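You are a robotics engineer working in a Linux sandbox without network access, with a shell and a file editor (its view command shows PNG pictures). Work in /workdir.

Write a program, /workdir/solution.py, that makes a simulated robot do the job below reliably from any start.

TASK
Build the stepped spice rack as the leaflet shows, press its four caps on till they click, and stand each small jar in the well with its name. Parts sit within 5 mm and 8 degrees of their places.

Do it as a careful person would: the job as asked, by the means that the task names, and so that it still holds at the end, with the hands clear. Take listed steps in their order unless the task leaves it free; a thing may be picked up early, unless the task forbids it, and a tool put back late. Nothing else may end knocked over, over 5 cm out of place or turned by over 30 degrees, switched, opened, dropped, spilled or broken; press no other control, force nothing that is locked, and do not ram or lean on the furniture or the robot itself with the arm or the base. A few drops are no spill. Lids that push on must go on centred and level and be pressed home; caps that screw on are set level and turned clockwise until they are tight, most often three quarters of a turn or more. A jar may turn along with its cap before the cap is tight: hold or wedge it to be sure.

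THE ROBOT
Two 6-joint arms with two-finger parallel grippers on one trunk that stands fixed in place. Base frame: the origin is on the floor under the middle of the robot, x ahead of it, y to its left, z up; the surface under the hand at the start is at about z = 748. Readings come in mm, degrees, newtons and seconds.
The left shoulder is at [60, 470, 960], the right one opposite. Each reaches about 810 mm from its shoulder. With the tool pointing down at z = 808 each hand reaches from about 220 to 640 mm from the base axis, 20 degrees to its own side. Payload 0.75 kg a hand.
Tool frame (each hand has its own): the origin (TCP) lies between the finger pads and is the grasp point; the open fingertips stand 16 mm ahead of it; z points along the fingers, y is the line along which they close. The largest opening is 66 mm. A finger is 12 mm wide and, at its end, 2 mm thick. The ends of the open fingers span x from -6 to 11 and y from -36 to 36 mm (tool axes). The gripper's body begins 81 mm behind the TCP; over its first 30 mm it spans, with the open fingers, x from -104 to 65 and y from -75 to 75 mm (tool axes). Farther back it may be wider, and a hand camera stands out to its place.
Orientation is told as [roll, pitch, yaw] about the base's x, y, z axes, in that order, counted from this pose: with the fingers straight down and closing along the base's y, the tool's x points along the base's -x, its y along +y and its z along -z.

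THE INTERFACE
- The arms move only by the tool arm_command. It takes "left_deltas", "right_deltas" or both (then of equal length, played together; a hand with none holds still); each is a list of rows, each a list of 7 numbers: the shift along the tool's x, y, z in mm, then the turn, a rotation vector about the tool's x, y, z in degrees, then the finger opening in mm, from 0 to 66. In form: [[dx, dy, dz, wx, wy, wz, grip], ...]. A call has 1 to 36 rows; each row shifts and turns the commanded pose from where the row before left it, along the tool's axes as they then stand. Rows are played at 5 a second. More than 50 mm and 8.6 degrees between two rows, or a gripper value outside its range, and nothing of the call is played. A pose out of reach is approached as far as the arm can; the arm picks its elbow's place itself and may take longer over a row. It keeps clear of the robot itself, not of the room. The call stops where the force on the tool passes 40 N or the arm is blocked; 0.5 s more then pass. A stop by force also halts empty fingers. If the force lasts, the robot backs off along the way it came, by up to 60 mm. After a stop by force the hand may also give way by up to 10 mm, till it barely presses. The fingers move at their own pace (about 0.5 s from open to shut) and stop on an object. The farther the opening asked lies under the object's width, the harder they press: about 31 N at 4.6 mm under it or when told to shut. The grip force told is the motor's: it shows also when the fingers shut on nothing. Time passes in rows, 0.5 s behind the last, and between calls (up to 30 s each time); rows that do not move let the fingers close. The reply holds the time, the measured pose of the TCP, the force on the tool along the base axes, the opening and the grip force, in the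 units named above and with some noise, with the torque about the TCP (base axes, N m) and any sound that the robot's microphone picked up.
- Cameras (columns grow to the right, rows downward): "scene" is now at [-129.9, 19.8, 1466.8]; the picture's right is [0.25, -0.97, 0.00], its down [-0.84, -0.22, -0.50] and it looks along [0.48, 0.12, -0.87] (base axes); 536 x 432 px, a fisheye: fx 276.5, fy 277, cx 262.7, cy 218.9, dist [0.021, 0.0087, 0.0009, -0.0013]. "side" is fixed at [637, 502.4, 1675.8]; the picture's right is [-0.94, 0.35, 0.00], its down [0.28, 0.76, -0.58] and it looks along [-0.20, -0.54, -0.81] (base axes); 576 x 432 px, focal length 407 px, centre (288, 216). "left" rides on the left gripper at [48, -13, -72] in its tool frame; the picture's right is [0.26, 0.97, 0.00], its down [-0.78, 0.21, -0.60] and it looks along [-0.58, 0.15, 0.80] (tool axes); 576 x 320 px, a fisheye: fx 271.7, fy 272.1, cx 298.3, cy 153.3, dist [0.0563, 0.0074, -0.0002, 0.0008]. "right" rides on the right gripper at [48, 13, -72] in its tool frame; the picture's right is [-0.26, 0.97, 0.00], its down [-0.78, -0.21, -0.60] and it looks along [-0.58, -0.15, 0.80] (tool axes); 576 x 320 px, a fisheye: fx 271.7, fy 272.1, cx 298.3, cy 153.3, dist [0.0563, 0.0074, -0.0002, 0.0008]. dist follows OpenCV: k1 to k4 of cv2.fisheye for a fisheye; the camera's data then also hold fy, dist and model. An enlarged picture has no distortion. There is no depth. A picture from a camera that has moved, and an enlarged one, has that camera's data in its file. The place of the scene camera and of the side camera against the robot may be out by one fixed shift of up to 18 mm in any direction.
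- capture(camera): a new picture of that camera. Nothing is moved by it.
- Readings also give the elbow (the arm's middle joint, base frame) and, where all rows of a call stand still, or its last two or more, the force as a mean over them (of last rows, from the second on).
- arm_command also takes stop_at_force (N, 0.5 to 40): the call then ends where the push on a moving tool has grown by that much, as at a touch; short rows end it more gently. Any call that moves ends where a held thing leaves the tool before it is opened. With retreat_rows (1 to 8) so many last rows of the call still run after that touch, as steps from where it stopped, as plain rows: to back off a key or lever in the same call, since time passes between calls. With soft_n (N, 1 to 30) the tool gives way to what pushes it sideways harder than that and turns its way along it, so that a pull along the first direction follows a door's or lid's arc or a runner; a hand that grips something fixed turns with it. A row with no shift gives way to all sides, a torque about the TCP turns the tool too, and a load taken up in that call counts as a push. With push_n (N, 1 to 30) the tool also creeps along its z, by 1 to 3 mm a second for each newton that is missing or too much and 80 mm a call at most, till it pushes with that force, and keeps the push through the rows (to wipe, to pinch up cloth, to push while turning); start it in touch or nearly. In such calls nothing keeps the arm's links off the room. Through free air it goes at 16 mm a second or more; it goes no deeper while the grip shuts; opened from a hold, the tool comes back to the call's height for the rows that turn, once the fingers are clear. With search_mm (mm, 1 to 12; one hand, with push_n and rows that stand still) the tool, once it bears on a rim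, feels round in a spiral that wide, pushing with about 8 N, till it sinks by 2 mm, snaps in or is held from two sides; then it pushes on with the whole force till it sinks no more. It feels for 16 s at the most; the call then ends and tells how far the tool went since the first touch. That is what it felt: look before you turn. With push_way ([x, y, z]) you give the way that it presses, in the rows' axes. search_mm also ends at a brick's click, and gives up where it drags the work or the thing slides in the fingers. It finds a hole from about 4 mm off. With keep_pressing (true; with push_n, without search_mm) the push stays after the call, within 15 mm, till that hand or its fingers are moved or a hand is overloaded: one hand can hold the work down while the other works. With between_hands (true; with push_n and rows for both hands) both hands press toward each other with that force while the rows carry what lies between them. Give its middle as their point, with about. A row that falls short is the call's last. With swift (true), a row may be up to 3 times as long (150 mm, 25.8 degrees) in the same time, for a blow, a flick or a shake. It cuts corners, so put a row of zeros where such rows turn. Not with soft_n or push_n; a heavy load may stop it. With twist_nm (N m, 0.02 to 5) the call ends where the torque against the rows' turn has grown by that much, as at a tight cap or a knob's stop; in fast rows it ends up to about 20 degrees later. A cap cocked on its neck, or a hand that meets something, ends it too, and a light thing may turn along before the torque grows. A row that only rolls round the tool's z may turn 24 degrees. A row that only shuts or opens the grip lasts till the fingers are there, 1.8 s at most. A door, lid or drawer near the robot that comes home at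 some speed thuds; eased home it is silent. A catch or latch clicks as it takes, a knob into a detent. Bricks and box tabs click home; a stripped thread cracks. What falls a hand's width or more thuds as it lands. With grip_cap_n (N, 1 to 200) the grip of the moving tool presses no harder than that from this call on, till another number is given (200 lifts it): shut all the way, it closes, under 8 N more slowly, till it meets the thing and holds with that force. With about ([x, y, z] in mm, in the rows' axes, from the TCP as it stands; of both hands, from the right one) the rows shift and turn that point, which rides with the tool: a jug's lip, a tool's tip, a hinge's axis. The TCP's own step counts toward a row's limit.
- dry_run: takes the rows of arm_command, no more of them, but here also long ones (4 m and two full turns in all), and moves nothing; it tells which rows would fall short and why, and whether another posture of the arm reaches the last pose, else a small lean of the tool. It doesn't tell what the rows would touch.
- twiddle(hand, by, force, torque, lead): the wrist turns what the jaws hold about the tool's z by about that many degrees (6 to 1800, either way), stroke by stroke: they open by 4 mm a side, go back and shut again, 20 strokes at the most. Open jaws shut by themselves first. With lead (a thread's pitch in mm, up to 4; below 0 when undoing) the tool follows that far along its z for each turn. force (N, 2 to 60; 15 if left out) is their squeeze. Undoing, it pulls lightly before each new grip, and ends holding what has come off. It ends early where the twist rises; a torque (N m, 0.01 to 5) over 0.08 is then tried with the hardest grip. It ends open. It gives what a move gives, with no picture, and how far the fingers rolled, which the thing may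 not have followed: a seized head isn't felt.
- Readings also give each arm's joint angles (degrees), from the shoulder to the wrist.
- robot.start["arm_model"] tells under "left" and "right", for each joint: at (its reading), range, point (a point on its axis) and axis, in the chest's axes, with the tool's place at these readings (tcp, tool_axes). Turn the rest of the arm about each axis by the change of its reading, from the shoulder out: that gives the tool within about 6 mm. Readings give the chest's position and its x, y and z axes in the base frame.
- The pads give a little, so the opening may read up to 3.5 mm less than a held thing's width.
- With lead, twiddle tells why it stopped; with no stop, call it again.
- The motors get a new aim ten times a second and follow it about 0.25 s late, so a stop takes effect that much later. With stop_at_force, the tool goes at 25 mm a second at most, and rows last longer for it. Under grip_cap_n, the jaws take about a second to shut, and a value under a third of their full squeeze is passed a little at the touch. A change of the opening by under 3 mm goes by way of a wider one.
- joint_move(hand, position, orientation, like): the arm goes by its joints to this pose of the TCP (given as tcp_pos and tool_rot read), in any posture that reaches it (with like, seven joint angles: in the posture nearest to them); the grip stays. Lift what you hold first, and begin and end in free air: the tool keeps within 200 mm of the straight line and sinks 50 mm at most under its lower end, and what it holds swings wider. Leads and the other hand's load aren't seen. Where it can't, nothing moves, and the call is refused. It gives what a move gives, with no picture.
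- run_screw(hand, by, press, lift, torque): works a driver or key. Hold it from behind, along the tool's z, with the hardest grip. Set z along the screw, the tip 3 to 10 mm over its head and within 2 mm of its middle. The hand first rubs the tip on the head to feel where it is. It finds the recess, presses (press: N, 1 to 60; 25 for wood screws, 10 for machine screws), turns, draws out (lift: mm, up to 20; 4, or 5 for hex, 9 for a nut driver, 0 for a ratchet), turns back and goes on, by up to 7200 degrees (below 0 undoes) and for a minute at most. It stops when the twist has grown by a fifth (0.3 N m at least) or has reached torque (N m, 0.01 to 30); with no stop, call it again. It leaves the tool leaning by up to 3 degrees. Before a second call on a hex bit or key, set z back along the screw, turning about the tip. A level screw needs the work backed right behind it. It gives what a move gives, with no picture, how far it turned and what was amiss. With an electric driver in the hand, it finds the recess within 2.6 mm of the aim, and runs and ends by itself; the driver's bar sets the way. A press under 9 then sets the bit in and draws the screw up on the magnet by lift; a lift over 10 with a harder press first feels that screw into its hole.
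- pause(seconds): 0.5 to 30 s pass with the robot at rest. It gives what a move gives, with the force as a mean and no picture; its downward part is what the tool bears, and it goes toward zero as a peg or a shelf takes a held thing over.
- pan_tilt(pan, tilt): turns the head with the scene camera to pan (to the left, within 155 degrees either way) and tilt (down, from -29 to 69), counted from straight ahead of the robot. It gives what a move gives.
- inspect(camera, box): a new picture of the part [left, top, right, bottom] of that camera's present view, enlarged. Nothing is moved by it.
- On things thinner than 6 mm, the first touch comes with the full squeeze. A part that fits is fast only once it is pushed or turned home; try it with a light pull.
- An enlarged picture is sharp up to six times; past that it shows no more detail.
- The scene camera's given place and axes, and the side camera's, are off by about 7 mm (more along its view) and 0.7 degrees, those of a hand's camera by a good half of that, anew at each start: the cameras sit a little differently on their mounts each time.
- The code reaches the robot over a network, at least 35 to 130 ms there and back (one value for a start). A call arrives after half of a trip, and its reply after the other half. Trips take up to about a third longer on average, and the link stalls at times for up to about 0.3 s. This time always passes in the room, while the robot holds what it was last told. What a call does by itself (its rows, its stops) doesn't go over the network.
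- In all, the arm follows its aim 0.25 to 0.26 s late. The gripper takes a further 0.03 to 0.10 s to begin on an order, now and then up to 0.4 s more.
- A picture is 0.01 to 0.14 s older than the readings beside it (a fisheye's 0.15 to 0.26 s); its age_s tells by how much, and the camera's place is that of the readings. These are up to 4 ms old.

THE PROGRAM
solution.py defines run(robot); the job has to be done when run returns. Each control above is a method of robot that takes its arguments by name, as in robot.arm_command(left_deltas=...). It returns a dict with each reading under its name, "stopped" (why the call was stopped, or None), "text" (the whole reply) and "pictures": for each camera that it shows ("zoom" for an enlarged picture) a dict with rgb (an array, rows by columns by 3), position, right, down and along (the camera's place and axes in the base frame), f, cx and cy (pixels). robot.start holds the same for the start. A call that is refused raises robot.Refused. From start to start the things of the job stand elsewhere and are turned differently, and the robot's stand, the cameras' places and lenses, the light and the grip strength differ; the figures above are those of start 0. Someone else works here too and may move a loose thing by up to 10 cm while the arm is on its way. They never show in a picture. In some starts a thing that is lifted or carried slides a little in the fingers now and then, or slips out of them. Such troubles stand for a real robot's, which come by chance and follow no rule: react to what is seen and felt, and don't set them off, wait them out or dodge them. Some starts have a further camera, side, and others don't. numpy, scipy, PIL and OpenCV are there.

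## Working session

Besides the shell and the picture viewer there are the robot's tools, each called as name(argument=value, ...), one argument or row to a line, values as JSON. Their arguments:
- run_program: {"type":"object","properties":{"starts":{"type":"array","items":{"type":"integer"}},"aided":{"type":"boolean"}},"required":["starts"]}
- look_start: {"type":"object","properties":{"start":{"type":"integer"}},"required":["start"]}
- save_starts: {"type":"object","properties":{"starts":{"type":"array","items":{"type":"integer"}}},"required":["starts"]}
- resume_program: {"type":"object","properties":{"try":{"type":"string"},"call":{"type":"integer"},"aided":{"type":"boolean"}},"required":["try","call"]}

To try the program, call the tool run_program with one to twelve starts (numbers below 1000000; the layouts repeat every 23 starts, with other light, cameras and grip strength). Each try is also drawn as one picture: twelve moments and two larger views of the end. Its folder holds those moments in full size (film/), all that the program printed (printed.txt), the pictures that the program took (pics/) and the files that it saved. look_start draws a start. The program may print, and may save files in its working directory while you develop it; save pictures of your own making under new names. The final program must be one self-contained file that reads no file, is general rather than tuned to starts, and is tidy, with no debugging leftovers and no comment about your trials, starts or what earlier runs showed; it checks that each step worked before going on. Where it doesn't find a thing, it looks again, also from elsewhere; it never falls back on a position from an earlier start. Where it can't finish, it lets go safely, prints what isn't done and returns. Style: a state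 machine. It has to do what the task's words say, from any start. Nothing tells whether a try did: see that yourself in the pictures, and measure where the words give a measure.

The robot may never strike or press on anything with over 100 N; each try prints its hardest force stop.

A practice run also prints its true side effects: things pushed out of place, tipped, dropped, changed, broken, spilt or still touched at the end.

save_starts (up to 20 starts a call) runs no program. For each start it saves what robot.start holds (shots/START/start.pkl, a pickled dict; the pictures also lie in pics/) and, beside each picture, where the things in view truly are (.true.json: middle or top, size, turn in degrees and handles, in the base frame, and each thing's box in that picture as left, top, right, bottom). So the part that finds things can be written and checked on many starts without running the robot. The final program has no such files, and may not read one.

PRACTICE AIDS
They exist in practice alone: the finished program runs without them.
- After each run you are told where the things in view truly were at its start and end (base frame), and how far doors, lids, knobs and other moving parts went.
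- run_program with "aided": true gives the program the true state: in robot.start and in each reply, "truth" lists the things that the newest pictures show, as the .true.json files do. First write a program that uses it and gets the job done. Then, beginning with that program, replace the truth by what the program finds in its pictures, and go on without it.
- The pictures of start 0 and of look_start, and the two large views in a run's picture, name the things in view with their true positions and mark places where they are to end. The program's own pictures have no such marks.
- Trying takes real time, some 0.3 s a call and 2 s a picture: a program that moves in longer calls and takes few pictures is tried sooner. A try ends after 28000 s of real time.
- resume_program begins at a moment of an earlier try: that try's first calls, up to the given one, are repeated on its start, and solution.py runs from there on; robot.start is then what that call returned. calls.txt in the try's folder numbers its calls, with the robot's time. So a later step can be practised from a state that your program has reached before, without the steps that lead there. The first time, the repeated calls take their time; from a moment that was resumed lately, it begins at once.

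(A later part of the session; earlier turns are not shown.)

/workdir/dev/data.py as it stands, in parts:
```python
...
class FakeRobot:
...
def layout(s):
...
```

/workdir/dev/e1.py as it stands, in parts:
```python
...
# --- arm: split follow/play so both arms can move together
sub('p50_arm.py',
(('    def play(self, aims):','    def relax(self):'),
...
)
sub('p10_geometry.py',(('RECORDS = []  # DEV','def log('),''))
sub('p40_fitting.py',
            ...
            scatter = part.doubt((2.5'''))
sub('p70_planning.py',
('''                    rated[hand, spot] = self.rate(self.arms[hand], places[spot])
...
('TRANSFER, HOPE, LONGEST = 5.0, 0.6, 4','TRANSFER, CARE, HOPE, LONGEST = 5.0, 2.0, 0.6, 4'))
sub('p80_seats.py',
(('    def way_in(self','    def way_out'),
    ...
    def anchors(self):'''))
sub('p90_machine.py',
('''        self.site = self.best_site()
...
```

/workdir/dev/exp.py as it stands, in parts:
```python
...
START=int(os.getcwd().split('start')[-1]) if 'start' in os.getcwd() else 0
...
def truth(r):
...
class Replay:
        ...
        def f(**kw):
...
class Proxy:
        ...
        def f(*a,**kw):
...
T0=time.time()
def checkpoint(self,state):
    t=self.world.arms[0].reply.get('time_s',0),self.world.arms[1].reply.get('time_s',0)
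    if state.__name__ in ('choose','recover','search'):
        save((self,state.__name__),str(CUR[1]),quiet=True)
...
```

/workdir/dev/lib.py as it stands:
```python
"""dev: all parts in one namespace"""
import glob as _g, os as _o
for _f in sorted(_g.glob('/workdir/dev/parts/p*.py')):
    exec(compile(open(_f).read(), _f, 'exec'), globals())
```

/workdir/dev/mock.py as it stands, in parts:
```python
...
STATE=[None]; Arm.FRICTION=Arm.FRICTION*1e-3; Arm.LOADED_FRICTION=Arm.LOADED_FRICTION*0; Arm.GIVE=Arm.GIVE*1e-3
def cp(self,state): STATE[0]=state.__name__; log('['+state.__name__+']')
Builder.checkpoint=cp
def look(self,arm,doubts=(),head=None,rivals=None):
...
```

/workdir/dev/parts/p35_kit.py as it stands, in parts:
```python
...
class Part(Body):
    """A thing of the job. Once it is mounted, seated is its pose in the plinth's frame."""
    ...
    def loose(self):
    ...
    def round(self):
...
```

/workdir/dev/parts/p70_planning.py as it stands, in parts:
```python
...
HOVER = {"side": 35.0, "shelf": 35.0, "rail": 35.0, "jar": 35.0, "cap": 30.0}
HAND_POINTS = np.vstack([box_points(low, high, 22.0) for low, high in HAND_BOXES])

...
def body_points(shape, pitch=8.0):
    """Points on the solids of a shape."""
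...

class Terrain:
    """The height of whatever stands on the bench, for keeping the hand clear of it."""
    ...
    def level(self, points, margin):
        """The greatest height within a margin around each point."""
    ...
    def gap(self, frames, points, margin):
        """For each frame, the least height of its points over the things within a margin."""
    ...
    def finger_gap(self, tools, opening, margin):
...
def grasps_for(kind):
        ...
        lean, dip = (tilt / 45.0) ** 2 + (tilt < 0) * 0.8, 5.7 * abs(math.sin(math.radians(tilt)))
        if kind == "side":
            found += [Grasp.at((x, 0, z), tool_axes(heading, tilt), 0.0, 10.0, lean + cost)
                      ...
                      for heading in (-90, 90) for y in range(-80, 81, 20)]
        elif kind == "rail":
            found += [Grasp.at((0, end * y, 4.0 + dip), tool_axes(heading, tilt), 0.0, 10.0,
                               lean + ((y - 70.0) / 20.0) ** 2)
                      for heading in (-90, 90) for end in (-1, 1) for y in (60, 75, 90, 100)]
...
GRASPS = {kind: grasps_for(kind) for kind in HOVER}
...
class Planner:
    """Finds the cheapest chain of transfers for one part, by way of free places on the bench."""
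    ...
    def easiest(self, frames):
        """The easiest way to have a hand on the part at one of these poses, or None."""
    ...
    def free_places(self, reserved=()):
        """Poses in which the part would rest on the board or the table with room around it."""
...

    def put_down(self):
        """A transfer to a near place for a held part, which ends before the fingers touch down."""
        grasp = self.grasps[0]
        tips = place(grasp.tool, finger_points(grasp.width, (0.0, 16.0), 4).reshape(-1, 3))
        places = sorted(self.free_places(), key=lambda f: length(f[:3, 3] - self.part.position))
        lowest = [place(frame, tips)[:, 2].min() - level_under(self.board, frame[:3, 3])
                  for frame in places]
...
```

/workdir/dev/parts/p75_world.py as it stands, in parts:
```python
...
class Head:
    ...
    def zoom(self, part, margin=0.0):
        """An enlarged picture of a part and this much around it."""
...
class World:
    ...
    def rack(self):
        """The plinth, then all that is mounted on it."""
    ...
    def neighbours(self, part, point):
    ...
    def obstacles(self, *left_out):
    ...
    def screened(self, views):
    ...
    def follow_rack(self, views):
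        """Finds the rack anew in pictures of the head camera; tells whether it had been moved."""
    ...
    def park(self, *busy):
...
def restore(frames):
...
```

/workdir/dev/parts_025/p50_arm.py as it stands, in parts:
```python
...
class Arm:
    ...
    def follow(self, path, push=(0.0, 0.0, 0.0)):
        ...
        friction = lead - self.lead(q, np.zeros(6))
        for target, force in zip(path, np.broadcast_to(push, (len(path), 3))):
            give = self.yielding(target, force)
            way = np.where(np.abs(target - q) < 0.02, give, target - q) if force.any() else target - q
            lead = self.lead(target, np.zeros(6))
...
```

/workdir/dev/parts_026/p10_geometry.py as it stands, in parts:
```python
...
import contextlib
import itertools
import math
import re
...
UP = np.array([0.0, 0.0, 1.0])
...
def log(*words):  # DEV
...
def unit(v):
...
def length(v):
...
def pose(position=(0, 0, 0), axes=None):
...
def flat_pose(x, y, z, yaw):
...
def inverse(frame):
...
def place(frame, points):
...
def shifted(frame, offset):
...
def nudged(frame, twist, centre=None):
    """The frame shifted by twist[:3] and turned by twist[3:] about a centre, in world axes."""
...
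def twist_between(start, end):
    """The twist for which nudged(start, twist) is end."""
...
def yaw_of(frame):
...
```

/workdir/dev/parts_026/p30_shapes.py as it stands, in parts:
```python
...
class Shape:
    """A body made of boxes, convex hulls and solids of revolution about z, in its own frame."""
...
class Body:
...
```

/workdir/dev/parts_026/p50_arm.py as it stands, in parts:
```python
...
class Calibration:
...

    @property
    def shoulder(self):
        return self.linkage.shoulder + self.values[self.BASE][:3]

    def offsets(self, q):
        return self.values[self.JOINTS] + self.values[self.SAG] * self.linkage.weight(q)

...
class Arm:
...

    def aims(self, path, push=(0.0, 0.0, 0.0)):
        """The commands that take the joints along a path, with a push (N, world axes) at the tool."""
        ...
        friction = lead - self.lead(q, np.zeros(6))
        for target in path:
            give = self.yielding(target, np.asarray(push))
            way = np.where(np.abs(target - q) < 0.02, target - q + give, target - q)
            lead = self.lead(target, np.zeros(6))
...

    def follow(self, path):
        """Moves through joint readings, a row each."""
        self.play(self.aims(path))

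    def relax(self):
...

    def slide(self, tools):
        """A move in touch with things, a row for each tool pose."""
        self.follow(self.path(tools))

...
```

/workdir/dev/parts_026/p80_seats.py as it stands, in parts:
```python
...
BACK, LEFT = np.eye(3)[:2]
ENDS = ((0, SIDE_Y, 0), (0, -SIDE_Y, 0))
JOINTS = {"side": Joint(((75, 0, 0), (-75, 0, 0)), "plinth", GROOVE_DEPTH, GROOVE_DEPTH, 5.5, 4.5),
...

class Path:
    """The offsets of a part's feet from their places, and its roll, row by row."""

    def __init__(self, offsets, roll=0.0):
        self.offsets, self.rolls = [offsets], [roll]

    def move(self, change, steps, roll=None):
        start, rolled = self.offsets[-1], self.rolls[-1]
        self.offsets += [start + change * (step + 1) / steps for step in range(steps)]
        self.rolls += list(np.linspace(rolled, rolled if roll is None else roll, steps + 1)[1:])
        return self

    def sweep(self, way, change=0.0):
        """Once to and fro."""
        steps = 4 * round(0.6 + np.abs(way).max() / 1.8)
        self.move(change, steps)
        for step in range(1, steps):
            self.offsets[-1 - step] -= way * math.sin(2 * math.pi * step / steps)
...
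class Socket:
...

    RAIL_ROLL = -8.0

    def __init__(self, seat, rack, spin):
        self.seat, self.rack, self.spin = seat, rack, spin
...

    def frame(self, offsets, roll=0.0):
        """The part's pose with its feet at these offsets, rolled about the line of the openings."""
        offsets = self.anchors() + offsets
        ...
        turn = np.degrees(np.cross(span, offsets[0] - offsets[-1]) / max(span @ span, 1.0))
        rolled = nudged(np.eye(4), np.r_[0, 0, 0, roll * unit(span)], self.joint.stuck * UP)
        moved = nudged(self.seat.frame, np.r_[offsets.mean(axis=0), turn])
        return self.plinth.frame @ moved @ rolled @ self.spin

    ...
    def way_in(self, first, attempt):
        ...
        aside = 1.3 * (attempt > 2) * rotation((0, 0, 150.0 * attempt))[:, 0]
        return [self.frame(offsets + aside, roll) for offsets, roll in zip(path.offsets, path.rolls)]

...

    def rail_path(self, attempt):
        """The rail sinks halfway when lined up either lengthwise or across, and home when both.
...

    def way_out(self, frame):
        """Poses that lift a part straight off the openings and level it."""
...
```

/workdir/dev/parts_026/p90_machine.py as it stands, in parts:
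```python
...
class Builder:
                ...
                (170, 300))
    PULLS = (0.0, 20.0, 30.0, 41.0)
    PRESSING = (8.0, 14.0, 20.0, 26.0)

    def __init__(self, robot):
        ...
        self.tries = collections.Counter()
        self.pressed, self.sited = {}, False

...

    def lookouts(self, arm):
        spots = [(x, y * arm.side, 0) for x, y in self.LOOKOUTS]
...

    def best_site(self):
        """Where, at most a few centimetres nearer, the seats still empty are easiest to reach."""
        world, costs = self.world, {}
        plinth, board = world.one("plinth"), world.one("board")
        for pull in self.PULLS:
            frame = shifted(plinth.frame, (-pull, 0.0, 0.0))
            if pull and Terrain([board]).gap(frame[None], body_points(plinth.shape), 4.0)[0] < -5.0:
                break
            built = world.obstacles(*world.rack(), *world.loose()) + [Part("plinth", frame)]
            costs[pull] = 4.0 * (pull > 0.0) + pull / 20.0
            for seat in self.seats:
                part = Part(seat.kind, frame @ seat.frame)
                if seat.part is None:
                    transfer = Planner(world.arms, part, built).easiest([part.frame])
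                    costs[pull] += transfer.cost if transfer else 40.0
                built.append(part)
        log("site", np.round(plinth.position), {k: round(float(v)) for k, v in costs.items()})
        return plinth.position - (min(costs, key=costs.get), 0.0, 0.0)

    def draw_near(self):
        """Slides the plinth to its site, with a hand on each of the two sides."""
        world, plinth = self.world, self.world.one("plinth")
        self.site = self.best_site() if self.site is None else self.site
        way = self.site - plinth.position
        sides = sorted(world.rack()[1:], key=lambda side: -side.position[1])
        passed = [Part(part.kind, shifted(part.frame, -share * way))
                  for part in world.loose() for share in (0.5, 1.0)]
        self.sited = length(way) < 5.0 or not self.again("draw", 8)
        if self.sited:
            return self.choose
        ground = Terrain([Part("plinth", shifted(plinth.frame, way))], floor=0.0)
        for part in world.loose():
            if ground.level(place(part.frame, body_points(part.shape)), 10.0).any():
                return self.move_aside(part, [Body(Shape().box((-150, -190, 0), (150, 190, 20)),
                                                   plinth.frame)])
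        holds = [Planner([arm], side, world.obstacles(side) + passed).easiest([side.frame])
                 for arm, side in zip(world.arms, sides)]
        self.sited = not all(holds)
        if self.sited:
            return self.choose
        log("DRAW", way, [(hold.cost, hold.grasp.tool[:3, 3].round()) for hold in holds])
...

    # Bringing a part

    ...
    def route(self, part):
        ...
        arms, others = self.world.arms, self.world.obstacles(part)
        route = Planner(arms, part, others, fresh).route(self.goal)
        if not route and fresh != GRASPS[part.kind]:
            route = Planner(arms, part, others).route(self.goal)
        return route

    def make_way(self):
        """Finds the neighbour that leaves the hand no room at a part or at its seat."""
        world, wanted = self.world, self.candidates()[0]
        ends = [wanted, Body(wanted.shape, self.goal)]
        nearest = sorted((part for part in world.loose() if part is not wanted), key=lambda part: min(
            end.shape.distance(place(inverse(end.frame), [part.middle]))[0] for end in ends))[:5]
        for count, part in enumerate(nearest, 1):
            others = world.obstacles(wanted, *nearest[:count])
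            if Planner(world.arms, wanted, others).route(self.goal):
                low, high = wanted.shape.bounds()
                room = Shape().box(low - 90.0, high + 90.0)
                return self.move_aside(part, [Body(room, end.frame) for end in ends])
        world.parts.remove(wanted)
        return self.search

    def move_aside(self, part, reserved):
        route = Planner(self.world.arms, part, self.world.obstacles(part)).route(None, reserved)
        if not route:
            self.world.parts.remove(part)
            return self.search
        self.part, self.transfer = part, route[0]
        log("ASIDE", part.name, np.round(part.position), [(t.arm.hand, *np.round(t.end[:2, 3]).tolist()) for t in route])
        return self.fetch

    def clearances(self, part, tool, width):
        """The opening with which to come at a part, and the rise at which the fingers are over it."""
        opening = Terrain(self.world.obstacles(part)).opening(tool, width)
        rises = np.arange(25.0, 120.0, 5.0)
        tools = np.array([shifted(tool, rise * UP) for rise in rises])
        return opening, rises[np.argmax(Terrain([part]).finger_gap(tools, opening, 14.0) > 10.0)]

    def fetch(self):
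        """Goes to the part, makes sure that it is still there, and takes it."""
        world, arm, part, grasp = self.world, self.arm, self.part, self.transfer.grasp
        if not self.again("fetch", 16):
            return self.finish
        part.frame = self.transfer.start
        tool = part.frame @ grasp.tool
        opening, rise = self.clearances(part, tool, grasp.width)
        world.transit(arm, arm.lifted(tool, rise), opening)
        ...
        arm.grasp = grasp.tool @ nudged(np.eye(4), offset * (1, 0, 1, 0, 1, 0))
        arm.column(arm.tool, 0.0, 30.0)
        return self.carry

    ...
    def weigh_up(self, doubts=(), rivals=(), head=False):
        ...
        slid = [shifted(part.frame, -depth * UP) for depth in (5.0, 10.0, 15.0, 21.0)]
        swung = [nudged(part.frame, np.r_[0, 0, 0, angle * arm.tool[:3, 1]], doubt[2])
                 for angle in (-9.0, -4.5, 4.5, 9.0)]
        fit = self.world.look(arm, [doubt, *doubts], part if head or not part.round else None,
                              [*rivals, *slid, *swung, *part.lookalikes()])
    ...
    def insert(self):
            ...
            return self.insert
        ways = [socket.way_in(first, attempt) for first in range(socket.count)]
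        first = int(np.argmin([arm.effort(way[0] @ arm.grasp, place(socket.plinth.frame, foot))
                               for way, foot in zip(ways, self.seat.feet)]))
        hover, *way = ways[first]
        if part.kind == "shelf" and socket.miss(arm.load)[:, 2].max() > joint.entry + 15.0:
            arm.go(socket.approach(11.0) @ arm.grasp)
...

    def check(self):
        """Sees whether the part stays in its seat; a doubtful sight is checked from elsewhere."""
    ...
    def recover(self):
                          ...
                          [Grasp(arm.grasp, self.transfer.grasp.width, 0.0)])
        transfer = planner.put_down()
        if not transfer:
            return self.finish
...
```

```bash
cd /workdir/dev; python - <<'EOF'
from sub import sub
sub('p90_machine.py',
('''    PULLS = (0.0, 20.0, 30.0, 41.0)
''','''    SITES = ((0, 0), (25, 0), (41, 0), (30, 10), (30, -10), (15, 18), (15, -18))
    TAPS = (0.0, 0.8, -0.8, 1.6, -1.6, 0.4, -0.4, 2.4, -2.4)
'''),
(('''    def best_site(self):''','''    # Bringing a part'''),
'''    def best_site(self):
        """The pose, a little nearer or turned, in which the empty seats are easiest to reach."""
        world, costs, frames = self.world, [], []
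        plinth, board = world.one("plinth"), Terrain([world.one("board")])
        for pull, turn in self.SITES:
            frame = shifted(plinth.frame @ flat_pose(0, 0, 0, turn), (-pull, 0.0, 0.0))
            cost = 6.0 * (pull > 0) + pull / 20.0 + abs(turn) / 4.0
            if pull and board.gap(frame[None], body_points(plinth.shape), 4.0)[0] < -5.0:
                continue
            built = world.obstacles(*world.rack(), *world.loose()) + [Part("plinth", frame)]
            for seat in self.seats:
                part = Part(seat.kind, frame @ seat.frame)
                if seat.part is None and cost < min(costs, default=np.inf):
                    transfer = Planner(world.arms, part, built).easiest([part.frame])
                    cost += transfer.cost if transfer else 40.0
                built.append(part)
            costs.append(cost)
            frames.append(frame)
            log("site", pull, turn, round(cost))
        return frames[np.argmin(costs)]

    def draw_near(self):
        """Slides the plinth to its site, with a hand on each of the two sides."""
        world, plinth = self.world, self.world.one("plinth")
        self.site = self.best_site() if self.site is None else self.site
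        way = twist_between(plinth.frame, self.site)
        self.sited = length(way * (1, 1, 0, 0, 0, 2)) < 5.0 or not self.again("draw", 8)
        if self.sited:
            return self.choose
        stages = [nudged(plinth.frame, share * way) for share in (0.5, 1.0)]
        ground = Terrain([Part("plinth", stage) for stage in stages], floor=0.0)
        for part in world.loose():
            if ground.level(place(part.frame, body_points(part.shape)), 10.0).any():
                return self.move_aside(part, [surroundings(plinth.shape, self.site, 40.0)])
        passed = [Part(part.kind, plinth.frame @ inverse(stage) @ part.frame)
                  for part in world.loose() for stage in stages]
        sides = sorted(world.rack()[1:], key=lambda side: -side.position[1])
        holds = [Planner([arm], side, world.obstacles(side) + passed, berth=BERTH).easiest([side.frame])
                 for arm, side in zip(world.arms, sides)]
        self.sited = not all(holds)
        if self.sited:
            return self.choose
        log("DRAW", way, [(hold.cost, hold.grasp.tool[:3, 3].round()) for hold in holds])
        for hold, side in zip(holds, sides):
            arm, tool = hold.arm, side.frame @ hold.grasp.tool
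            opening, rise = self.clearances(side, tool, hold.grasp.width)
            world.move(arm, arm.lifted(tool, rise), opening)
            fit = world.look(arm, [rack_doubt(world.rack())])
            if not fit or fit.doubted:
                return self.recover
            arm.column(side.frame @ hold.grasp.tool, rise, 0.0)
        self.pull(plinth)
        log("  left to go", twist_between(plinth.frame, self.site))
        return self.draw_near

    def pull(self, plinth):
        """Both hands shut on the rack, slide it to its site and let go; then it is found anew."""
        world, way, rows = self.world, twist_between(plinth.frame, self.site), {}
        openings = [arm.opening for arm in world.arms]
        for arm in world.arms:
            tools = [nudged(arm.tool, share * way, plinth.position) for share in np.linspace(0, 1, 14)]
            arm.grip(0.0)
            push = 3.0 * unit((tools[-1] - tools[0])[:3, 3]) - 1.5 * UP
            rows[arm] = arm.rows(arm.aims(arm.path(tools), push))
        send(rows)
        restore({part: self.site @ part.seated for part in world.rack()})
        for arm, opening in zip(world.arms, openings):
            arm.grip(opening)
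        for arm in world.arms:
            arm.column(arm.tool, 0.0, 35.0)
        world.park()
        world.follow_rack(world.screened([world.head.zoom(plinth, 60.0)]))

'''),
('''        route = Planner(arms, part, others, fresh).route(self.goal)
        if not route and fresh != GRASPS[part.kind]:
            route = Planner(arms, part, others).route(self.goal)
''','''        route = Planner(arms, part, others, fresh, self.berth).route(self.goal)
        if not route and fresh != GRASPS[part.kind]:
            route = Planner(arms, part, others, berth=self.berth).route(self.goal)
'''),
(('''    def make_way(self):''','''    def fetch(self):'''),
'''    def make_way(self):
        """Moves a neighbour that leaves the hand no room at a part or at its seat."""
        world, wanted = self.world, self.candidates()[0]
        ends = [wanted.frame, self.goal]
        nearest = sorted((part for part in world.loose() if part is not wanted), key=lambda part: min(
            wanted.shape.distance(place(inverse(end), [part.middle]))[0] for end in ends))[:5]
        for count, part in enumerate(nearest, 1):
            others = world.obstacles(wanted, *nearest[:count])
            if Planner(world.arms, wanted, others, berth=self.berth).route(self.goal):
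                return self.move_aside(part, [surroundings(wanted.shape, end, 90.0) for end in ends])
        return self.give_up_on(wanted)

    def move_aside(self, part, reserved):
        planner = Planner(self.world.arms, part, self.world.obstacles(part), berth=self.berth)
        route = planner.route(None, reserved)
        if not route:
            return self.give_up_on(part)
        self.part, self.transfer = part, route[0]
        log("ASIDE", part.name, np.round(part.position), [(t.arm.hand, *np.round(t.end[:2, 3]).tolist()) for t in route])
        return self.fetch

    def give_up_on(self, part):
        """No route was found: plans with less room to spare, and after that looks again."""
        self.part = part
        return self.choose if self.again("crowded", 2) else self.lose

    def clearances(self, part, tool, width):
        """The opening with which to come at a part, and the rise over it and its neighbours."""
        opening = Terrain(self.world.obstacles(part)).opening(tool, width)
        rises = np.arange(25.0, 120.0, 5.0)
        tools = np.array([shifted(tool, rise * UP) for rise in rises])
        gaps = Terrain([part, *self.world.loose()]).finger_gap(tools, opening, 14.0)
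        return opening, rises[np.argmax(gaps > 10.0)]

'''),
('''    def lookouts(self, arm):''','''    @property
    def berth(self):
        """The room that the hand leaves to loose parts; it shrinks where no route was found."""
        return BERTH * max(1.0 - self.tries[self.seat, "crowded"] / 2.0, 0.0)

    def lookouts(self, arm):'''),
('''        swung = [nudged(part.frame, np.r_[0, 0, 0, angle * arm.tool[:3, 1]], doubt[2])
                 for angle in (-9.0, -4.5, 4.5, 9.0)]
''','''        axis = arm.tool[:3, 1] * math.copysign(1.0, np.cross(part.middle - doubt[2][:3], -UP) @ arm.tool[:3, 1])
        swung = [nudged(part.frame, np.r_[0, 0, 0, angle * axis], doubt[2])
                 for angle in (-9.0, -4.5, 4.5, 9.0, 14.0, 19.0, 25.0)]
'''),
('''        ways = [socket.way_in(first, attempt) for first in range(socket.count)]
        first = int(np.argmin([arm.effort(way[0] @ arm.grasp, place(socket.plinth.frame, foot))
                               for way, foot in zip(ways, self.seat.feet)]))
        hover, *way = ways[first]
        if part.kind == "shelf"''','''        sunk = joint.entry - socket.miss(arm.load)[:, 2].min()
        if sunk > 0.0:
            arm.column(arm.tool, 0.0, sunk + 10.0)
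        if part.kind == "rail":
            return self.tap
        ways = [socket.way_in(first, attempt) for first in range(socket.count)]
        first = int(np.argmin([arm.effort(way[0] @ arm.grasp, place(socket.plinth.frame, foot))
                               for way, foot in zip(ways, self.seat.feet)]))
        hover, *way = ways[first]
        if part.kind == "shelf"'''),
('''    def check(self):''','''    def felt_height(self):
        """How far over their place the fingertips have stopped."""
        home = self.socket.over(0.0) @ self.arm.grasp
        return (place(self.arm.tool, FINGERTIP) - place(home, FINGERTIP))[2]

    def tap(self):
        """Taps the rail on the ears of the posts, ever a little aside, till its notches take them.

        Sliding it along would not do, as the posts sway with it.
        """
        arm, socket = self.arm, self.socket
        for aside in self.TAPS:
            spot = EAR * BACK + aside * LEFT
            over, *down = (socket.frame(spot + height * UP) @ arm.grasp
                           for height in (24.5, 22.0, 19.5, 18.5, 18.0))
            arm.go(over)
            arm.slide(down, np.outer((0.0, 0.0, 3.5, 7.0), -UP))
            log("  tap", aside, "%.1f" % self.felt_height(), socket.miss(arm.load).round(1).tolist())
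            if self.felt_height() < 15.0:
                return functools.partial(self.sink, aside)
            arm.slide([down[0], over])
        return self.insert

    def sink(self, aside):
        """Draws the rail across the ears till its near end drops in, and shuffles the far end in."""
        arm, socket = self.arm, self.socket
        for start, end in ((EAR, -4.5), (0.0, 5.5), (0.0, -6.0)):
            path = Path(start * BACK + aside * LEFT + 9.0 * UP).move((end - start) * BACK, 11)
            path.move(-end * BACK, 4).move(-6.0 * UP, 3)
            arm.slide([socket.frame(offsets) @ arm.grasp for offsets in path.offsets], -3.0 * UP)
            log("  sweep", end, "%.1f" % self.felt_height(), socket.miss(arm.load).round(1).tolist())
            if self.felt_height() < 7.5:
                break
        else:
            arm.slide([frame @ arm.grasp for frame in socket.way_out(arm.load)])
            return self.insert
        arm.slide([socket.frame(aside * LEFT) @ arm.grasp] * 2)
        tool, across = arm.tool, arm.tool[:3, 1]
        log("  home", "%.1f" % self.felt_height(), socket.miss(arm.load).round(1).tolist())
        arm.grip(self.transfer.grasp.width + 5.0)
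        path = Path(np.zeros(3))
        for reach in (3.4, 4.3, 5.2):
            path.sweep(reach * across)
        arm.slide([shifted(tool, offset) for offset in path.offsets])
        self.let_go(socket.over(0.0))
        return self.check

    def check(self):'''),
('''                arm.column(arm.tool, 0.0, 30.0)
        if not world.rack():''','''                arm.column(arm.tool, 0.0, 90.0 if arm.held else 30.0)
        if not world.rack():'''),
('''        transfer = planner.put_down()
''','''        transfer = planner.put_down(self.origin)
'''),
('''        part.frame = self.transfer.start
''','''        part.frame = self.transfer.start
        self.origin = [part.frame] * bool(part.position[2] < BOARD_TOP + 3.0 and not part.round)
'''),
('''self.pressed, self.sited = {}, False''','''self.pressed, self.sited, self.origin = {}, False, []'''),
)
sub('p70_planning.py',
('''    def put_down(self):
        """A transfer to a near place for a held part, which ends before the fingers touch down."""''','''    def put_down(self, known):
        """A transfer to a known or a near place, which ends before the fingers touch down."""'''),
('''        places = sorted(self.free_places(), key=lambda f: length(f[:3, 3] - self.part.position))
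''','''        places = known + sorted(self.free_places(),
                                key=lambda frame: length(frame[:3, 3] - self.part.position))
'''),
('''HAND_POINTS =''','''BERTH = 5.0
HAND_POINTS ='''),
('''class Terrain:''','''def surroundings(shape, frame, margin):
    """The room around a shape at a pose, as a thing to keep clear of."""
    low, high = shape.bounds()
    return Part("room", frame, shape=Shape().box(low - margin, high + margin))


class Terrain:'''))
sub('p10_geometry.py',('import itertools\n','import functools\nimport itertools\n'))
sub('p50_arm.py',
('''        for target in path:
            give = self.yielding(target, np.asarray(push))
''','''        for target, force in zip(path, np.broadcast_to(push, (len(path), 3))):
            give = self.yielding(target, force)
'''),
('''    def follow(self, path):
        """Moves through joint readings, a row each."""
        self.play(self.aims(path))
''','''    def follow(self, path, push=0.0):
        """Moves through joint readings, a row each."""
        self.play(self.aims(path, push))
'''),
('''push=(0.0, 0.0, 0.0)):''','''push):'''),
('''    def slide(self, tools):
        """A move in touch with things, a row for each tool pose."""
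        self.follow(self.path(tools))''','''    def slide(self, tools, push=0.0):
        """A move in touch with things, a row for each tool pose."""
        self.follow(self.path(tools), push)'''))
sub('p80_seats.py',
(('''class Path:''','''    def sweep('''),'''class Path:
    """The offsets of a part's feet from their places, row by row."""

    def __init__(self, offsets):
        self.offsets = [offsets]

    def move(self, change, steps):
        start = self.offsets[-1]
        self.offsets += [start + change * (step + 1) / steps for step in range(steps)]
        return self

'''),
('''    def sweep(self, way, change=0.0):''','''    def sweep(self, way):'''),
('''        self.move(change, steps)
        for step in range(1, steps):''','''        self.move(0.0, steps)
        for step in range(1, steps):'''),
('''    RAIL_ROLL = -8.0

''',''),
('''    def frame(self, offsets, roll=0.0):
        """The part's pose with its feet at these offsets, rolled about the line of the openings."""''','''    def frame(self, offsets):
        """The part's pose with its feet at these offsets."""'''),
('''        rolled = nudged(np.eye(4), np.r_[0, 0, 0, roll * unit(span)], self.joint.stuck * UP)
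''',''),
('''moved @ rolled @ self.spin''','''moved @ self.spin'''),
('''        if kind == "rail":
            path = self.rail_path(attempt)
        elif kind == "side":''','''        if kind == "side":'''),
('''[self.frame(offsets + aside, roll) for offsets, roll in zip(path.offsets, path.rolls)]''','''[self.frame(offsets + aside) for offsets in path.offsets]'''),
(('''    def rail_path(''','''    def way_out('''),''),
('''ENDS = (''','''EAR = 3.5
ENDS = ('''))
sub('exp.py'.join(['../','']),("state.__name__ in","getattr(state,'func',state).__name__ in")) if 0 else 0
EOF
sed -i 's/^def checkpoint(self,state):$/def checkpoint(self,state):\n    state=getattr(state,"func",state)/' exp.py; sed -i "s/def cp(self,state): STATE\[0\]=state.__name__; log('\['+state.__name__+'\]')/def cp(self,state): state=getattr(state,'func',state); STATE[0]=state.__name__; log('['+state.__name__+']')/" mock.py
cat allmock.sh; for L in 16 12; do ( time python mock.py $L; grep -E "^site|DRAW|STEP|ASIDE" /tmp/mock$L.txt | cut -c1-130 ) > /tmp/o$L.txt 2>&1 & done; wait; cat /tmp/o16.txt /tmp/o12.txt
```

```text
cd /workdir/dev
(for l in 19 14 12 0 2 3 5 7 8 9 10 11; do echo -n "$l: "; python mock.py $l $1 2>&1 | tail -3 | tr '\n' ' '; echo; done > /tmp/a.txt) & (for l in 16 15 21 22 1 4 6 13 17 18 20; do echo -n "$l: "; python mock.py $l $1 2>&1 | tail -3| tr '\n' ' '; echo; done > /tmp/b.txt); wait; cat /tmp/a.txt /tmp/b.txt | sed 's/The rack is built and filled./ok/' | cut -c1-150 | tr '\n' '|'
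Not done: rail, rose jar, sumac jar, curry jar, poppy jar, cinnamon jar, pepper jar, turmeric jar, dill jar, paprika jar, salt jar
1722
left: rail [636.  49. 893.] 0 pick 1.6 put 1.9 [('dark shelf', 47)]

real	1m14.978s
user	1m11.144s
sys	0m1.814s
STEP left side cost 5.4 [('left', 600.0, 185.0)] grasp [11.  0. 59.] tilt 30
STEP right side cost 12.2 [('right', 405.0, -65.0), ('right', 600.0, -105.0)] grasp [20.  0. 58.] tilt 40
STEP right side cost 6.6 [('right', 600.0, -105.0)] grasp [-9.  0. 72.] tilt 40
site 0 0 95
site 25 0 66
site 41 0 26
site 30 10 23
site 30 -10 24
DRAW [-30.   0.   0.   0.   0.  10.] [(np.float64(0.4444444444444444), array([11.,  0., 59.])), (np.float64(1.475640603512713), ar
STEP light shelf cost 6.5 [('left', 528.0, 33.0)] grasp [-0. 41. 20.] tilt 20
STEP dark shelf cost 14.1 [('left', 525.0, 375.0), ('left', 591.0, 44.0)] grasp [ 0. -4. 18.] tilt 30
STEP dark shelf cost 8.2 [('left', 591.0, 44.0)] grasp [ 0. 72. 16.] tilt 30
STEP left cap of the light shelf cost 5.8 [('left', 503.0, 175.0)] grasp [ 4.  0. 22.] tilt 0
STEP right cap of the light shelf cost 5.9 [('right', 553.0, -110.0)] grasp [ 0.  0. 23.] tilt 20
STEP left cap of the dark shelf cost 13.7 [('right', 390.0, 5.0), ('left', 566.0, 186.0)] grasp [ 0.  0. 23.] tilt 10
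STEP left cap of the dark shelf cost 5.9 [('left', 566.0, 186.0)] grasp [ 2.  0. 23.] tilt 10
ASIDE sumac [ 701. -386.  760.] [('right', 390.0, -520.0)]
STEP right cap of the dark shelf cost 11.9 [('right', 616.0, -99.0)] grasp [-4.  0. 22.] tilt 40
STEP rail cost 7.8 [('left', 633.0, 51.0)] grasp [ -0. 100.  22.] tilt 50
STEP rail cost 7.8 [('left', 633.0, 51.0)] grasp [  -0. -100.   22.] tilt 50
STEP rail cost 7.8 [('left', 633.0, 51.0)] grasp [-0. 97. 23.] tilt 40
STEP rail cost 7.8 [('left', 633.0, 51.0)] grasp [ -0. -97.  23.] tilt 40
STEP rail cost 8.3 [('left', 633.0, 51.0)] grasp [-0. 82. 23.] tilt 40
STEP rail cost 8.3 [('left', 633.0, 51.0)] grasp [ -0. -82.  23.] tilt 40
STEP rail cost 8.6 [('left', 633.0, 51.0)] grasp [ -0. 107.  23.] tilt 40
STEP rail cost 8.6 [('left', 633.0, 51.0)] grasp [  -0. -107.   23.] tilt 40
STEP rail cost 9.0 [('left', 633.0, 51.0)] grasp [ -0. 110.  22.] tilt 50
Not done: left cap of the light shelf, right cap of the light shelf, left cap of the dark shelf, right cap of the dark shelf, rail, rose jar, sumac jar, curry jar, poppy jar, cinnamon jar, pepper jar, turmeric jar, dill jar, paprika jar, salt jar
72
left: cap [ 450. -131.  760.] 0 pick 0.0 put None [('pepper', 50)]
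left: cap [ 357. -112.  748.] 0 pick 0.4 put None []
left: cap [473. 100. 760.] 0 pick 0.1 put None [('plinth', 21)]
left: cap [ 595. -130.  760.] 0 pick 1.2 put None [('plinth', 57)]

real	0m54.493s
user	0m52.511s
sys	0m1.039s
STEP left side cost 8.0 [('right', 633.0, -48.0)] grasp [70. -0. 86.] tilt 40
STEP right side cost 5.7 [('left', 603.0, 240.0)] grasp [42.  0. 66.] tilt 0
site 0 0 255
site 25 0 228
site 41 0 189
site 30 10 185
site 30 -10 189
site 15 -18 189
DRAW [-30.   0.   0.   0.   0.  10.] [(np.float64(0.6365740317051835), array([42.,  0., 66.])), (np.float64(2.512238454116003), ar
STEP light shelf cost 21.8 [('left', 565.0, 625.0), ('left', 629.0, 108.0)] grasp [ 0. 10. 17.] tilt 20
STEP light shelf cost 12.8 [('left', 629.0, 108.0)] grasp [ -0. -61.  20.] tilt 20
STEP dark shelf cost 8.3 [('left', 568.0, 90.0)] grasp [  0. -47.  18.] tilt 10
```

```bash
cd /workdir/dev; sed -i "s/^Builder.checkpoint=cp/Builder.checkpoint=cp; Builder.felt_height=lambda s:0.0/" mock.py; cat > t35.py <<'EOF'
from data import *
import sys
LOGFILE[0]=open('/dev/null','w')
B=Builder(FakeRobot()); W=B.world
W.parts=layout(int(sys.argv[1])); p=W.one('plinth'); bd=W.one('board'); print(p.position,yaw_of(p.frame),bd.position,yaw_of(bd.frame),W.one('leaflet').position)
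board=Terrain([bd])
for pull,dy,turn in eval(sys.argv[2]):
    f=shifted(p.frame@flat_pose(0,0,0,turn),(-pull,dy,0))
    built=[bd,W.one('leaflet'),W.stand,Part('plinth',f)]; out=[]
    for seat in B.seats:
        part=Part(seat.kind,f@seat.frame)
        if seat.kind!='side':
            t=Planner(W.arms,part,built).easiest([part.frame]); out.append('%4.1f'%t.cost if t else '  - ')
        built.append(part)
    print(pull,dy,turn,'hit' if board.gap(f[None],body_points(p.shape),4.0)[0]<-5 else '   ',' '.join(out))
EOF
python t35.py 12 "[(0,0,0),(41,0,0),(45,0,-6),(30,-30,0),(30,30,0),(60,0,0),(80,0,0),(100,0,0),(120,0,0),(41,-100,0),(41,100,0),(41,200,0),(30,150,-20),(30,150,20)]"
```

```text
[618.  96. 760.] -174.00000000000003 [540.  90. 760.] 0.0 [775.52 108.23 748.56]
0 0 0       -   2.5   -   2.1  2.9  0.4  0.1  0.2  0.4  0.5  1.3  1.3  3.3   -    -    -    - 
41 0 0      6.4  0.4   -   0.6  1.0  0.4  0.1  0.0  0.2  0.3  0.5  0.8  1.6  8.7   -    -    - 
45 0 -6     14.2  0.5  6.1  1.1  0.8  0.4  0.1  0.0  0.2  0.2  0.4  0.8  2.4   -    -    -    - 
30 -30 0     15.2  1.0   -   1.5  0.8  0.4  0.1  0.1  0.2  0.4  1.0  0.8  2.1   -    -    -    - 
30 30 0      6.4  0.3   -   0.6  3.0  0.4  0.1  0.0  0.1  0.2  0.4  0.9  1.7  8.3   -    -    - 
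60 0 0      3.4  0.3  9.1  0.4  0.8  0.4  0.1  0.0  0.0  0.2  0.4  0.8  1.2  4.0   -    -    - 
80 0 0 hit  1.4  0.1  5.7  0.4  0.7  0.4  0.1  0.0  0.0  0.2  0.4  0.5  0.6  2.8 10.8   -  10.1
100 0 0 hit  0.7  0.0  3.7  0.4  0.6  0.4  0.1  0.0  0.0  0.0  0.2  0.4  0.0  1.0  4.8   -   5.5
120 0 0 hit  0.3  0.0  2.8  0.4  0.6  0.4  0.1  0.0  0.0  0.0  0.2  0.4  0.0  0.6  2.5  6.4  3.8
41 -100 0       -   3.1  5.4  1.9  0.6  0.4  0.3  0.2  0.4  0.8  0.4  0.3  2.9   -    -    -   8.1
41 100 0      1.5  0.0   -   0.4  1.0  0.4  0.1  0.0  0.0  0.0  0.2  0.4  0.4  2.2  6.9   -    - 
41 200 0      0.5  0.0  7.2  0.4  0.6  0.4  0.1  0.0  0.0  0.0  0.0  0.1  0.0  0.7  2.2  3.9   - 
30 150 -20       -   0.0  6.8  2.0  0.4  0.4  0.1  0.0  0.0  0.0  0.0  0.1  2.4  3.8  5.5 12.2   - 
30 150 20      0.3  0.0   -   0.4  1.2  0.4  0.1  0.0  0.0  0.0  0.2  0.4  0.0  0.4  2.0  6.0   - 
```

```bash
cd /workdir; cat > dev/railx.py <<'EOF'
from exp import *
def trial(robot,ckpt,count):
    n=[0]
    def stop(B,name):
        seat=[s for s in B.seats if s.kind=='rail'][0]
        B.origin=getattr(B,'origin',[])
        if name=='check':
            r=B.world.robot.call('capture',camera='scene')
            log('  TRUTH',[(t.get('name'),t.get('middle'),t.get('turn')) for t in truth(r) if 'rail' in t.get('name','') or 'plinth' in t.get('name','')])
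        if name=='choose' and seat.part:
            n[0]+=1; log('DONE',n[0]); seat.part.seated=None; seat.part=None; B.tries.clear()
            if n[0]>=count: return True
        return time.time()-T0>900
    go(robot,ckpt,stop)
EOF
cat > solution.py <<'EOF'
import sys,os; sys.path.insert(0,'/workdir/dev')
os.environ['OMP_NUM_THREADS']='1'
from railx import trial,START
CK={51:'026_start51/ckpt_271.pkl',65:'026_start65/ckpt_314.pkl'}
def run(robot): trial(robot,CK[START],5)
EOF
```

```text
(no output)
```

resume_program(
  try="026_start51",
  call=271,
  aided=true,
)

```text
start 51: the program ran to its end; ended at 607 s after 9 calls; force stops 0; side effects: none; picture: runs/027_start51/film.png
truly, at the start (base frame, mm): spice rack plinth middle [550.0, 40.0, 770.0], turned -90.0 degrees; stepped side middle [385.0, 130.0, 822.0], turned -180.0 degrees; stepped side middle [385.0, -50.0, 822.0], turned -180.0 degrees; small salt jar middle [623.0, -313.0, 795.0], turned -23.0 degrees; small paprika jar middle [410.0, -218.0, 795.0], turned 178.0 degrees; small dill jar middle [413.0, -342.0, 795.0], turned -163.0 degrees; small turmeric jar middle [508.0, -415.0, 783.0], turned -135.0 degrees; small pepper jar middle [386.0, -438.0, 783.0], turned -122.0 degrees; light jar shelf middle [490.0, 310.0, 767.0], turned 0.0 degrees; small cinnamon jar middle [577.0, -169.0, 795.0], turned 129.0 degrees; small poppy jar middle [611.0, -246.0, 795.0], turned 126.0 degrees; small curry jar middle [577.0, -435.0, 783.0], turned 160.0 degrees; small sumac jar middle [483.0, -323.0, 795.0], turned -64.0 degrees; small rose jar middle [724.0, -404.0, 768.0], turned 77.0 degrees; dark jar shelf middle [526.0, 396.0, 767.0], turned 6.0 degrees; notched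 rail middle [490.0, 243.0, 770.0], turned 0.0 degrees
truly, at the end (base frame, mm): spice rack plinth middle [510.0, 41.0, 770.0], turned -90.0 degrees; stepped side middle [509.0, 186.0, 830.0], turned -90.0 degrees; stepped side middle [512.0, -103.0, 830.0], turned -90.0 degrees; small salt jar middle [540.0, -319.0, 795.0], turned -42.0 degrees; small paprika jar middle [410.0, -218.0, 795.0], turned 178.0 degrees; small dill jar middle [413.0, -342.0, 795.0], turned -163.0 degrees; small turmeric jar middle [508.0, -415.0, 783.0], turned -135.0 degrees; small pepper jar middle [386.0, -438.0, 783.0], turned -122.0 degrees; light jar shelf middle [469.0, 41.0, 805.0], turned -90.0 degrees; small cinnamon jar middle [499.0, -193.0, 795.0], turned 114.0 degrees; small poppy jar middle [611.0, -246.0, 795.0], turned 126.0 degrees; small curry jar middle [577.0, -435.0, 783.0], turned 160.0 degrees; small sumac jar middle [483.0, -323.0, 795.0], turned -64.0 degrees; small rose jar middle [724.0, -404.0, 768.0], turned 77.0 degrees; dark jar shelf middle [532.0, 41.0, 853.0], turned -90.0 degrees; notched rail middle [489.0, 246.0, 800.0], turned 0.0 degrees
```

```bash
cd /workdir; ls runs | tail -15; cat runs/027_start51/log.txt | tail -40; cat solution.py; cat dev/railx.py
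```

```text
025_start48
025_start51
025_start52
025_start61
025_start62
025_start65
026_start30
026_start37
026_start38
026_start46
026_start48
026_start51
026_start62
026_start65
027_start51
[choose call 271 t 589 cpu 1 real 894]
STEP rail cost 6.2 [('left', 588.0, 50.0)] grasp [-0. 82. 23.] tilt 40
[fetch call 271 t 589 cpu 1 real 894]
      own 1.23 0.77 75 w0.74
      rival 1.06 0.72 60 w0.70 [0.3, 0.0, -0.1, -0.0, 0.0, 0.0]
      rival 1.10 0.74 61 w0.73 [0.2, 0.0, -0.0, -0.0, 0.0, 0.0]
      rival 1.09 0.74 64 w0.71 [-0.3, -0.0, 0.1, 0.0, -0.1, -0.0]
      rival 1.15 0.79 77 w0.73 [-0.6, -0.1, -0.0, 0.0, -0.2, -0.1]
   look 70 sup 0.76 424 | rail 0.77 75 w0.74 (2.0 0.2 -0.6 0 -0.4 -0.2) | cam (3.0 -0.6 1.0 -0.1 0.1 -0.2)
   look 71 sup 0.72 76 | rail 0.91 48 w0.89 (0.1 0.9 -0.6 0 0 -0.3) | cam (-3.1 0.8 0 0.5 -0.2 -0.2)
  before closing [ 1.29  0.09 -1.78 -0.96 -0.04  0.08]
  width 9.3
[carry call 280 t 607 cpu 3 real 927]
import sys,os; sys.path.insert(0,'/workdir/dev')
os.environ['OMP_NUM_THREADS']='1'
from railx import trial,START
CK={51:'026_start51/ckpt_271.pkl',65:'026_start65/ckpt_314.pkl'}
def run(robot): trial(robot,CK[START],5)
from exp import *
def trial(robot,ckpt,count):
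    n=[0]
    def stop(B,name):
        seat=[s for s in B.seats if s.kind=='rail'][0]
        B.origin=getattr(B,'origin',[])
        if name=='check':
            r=B.world.robot.call('capture',camera='scene')
            log('  TRUTH',[(t.get('name'),t.get('middle'),t.get('turn')) for t in truth(r) if 'rail' in t.get('name','') or 'plinth' in t.get('name','')])
        if name=='choose' and seat.part:
            n[0]+=1; log('DONE',n[0]); seat.part.seated=None; seat.part=None; B.tries.clear()
            if n[0]>=count: return True
        return time.time()-T0>900
    go(robot,ckpt,stop)
```

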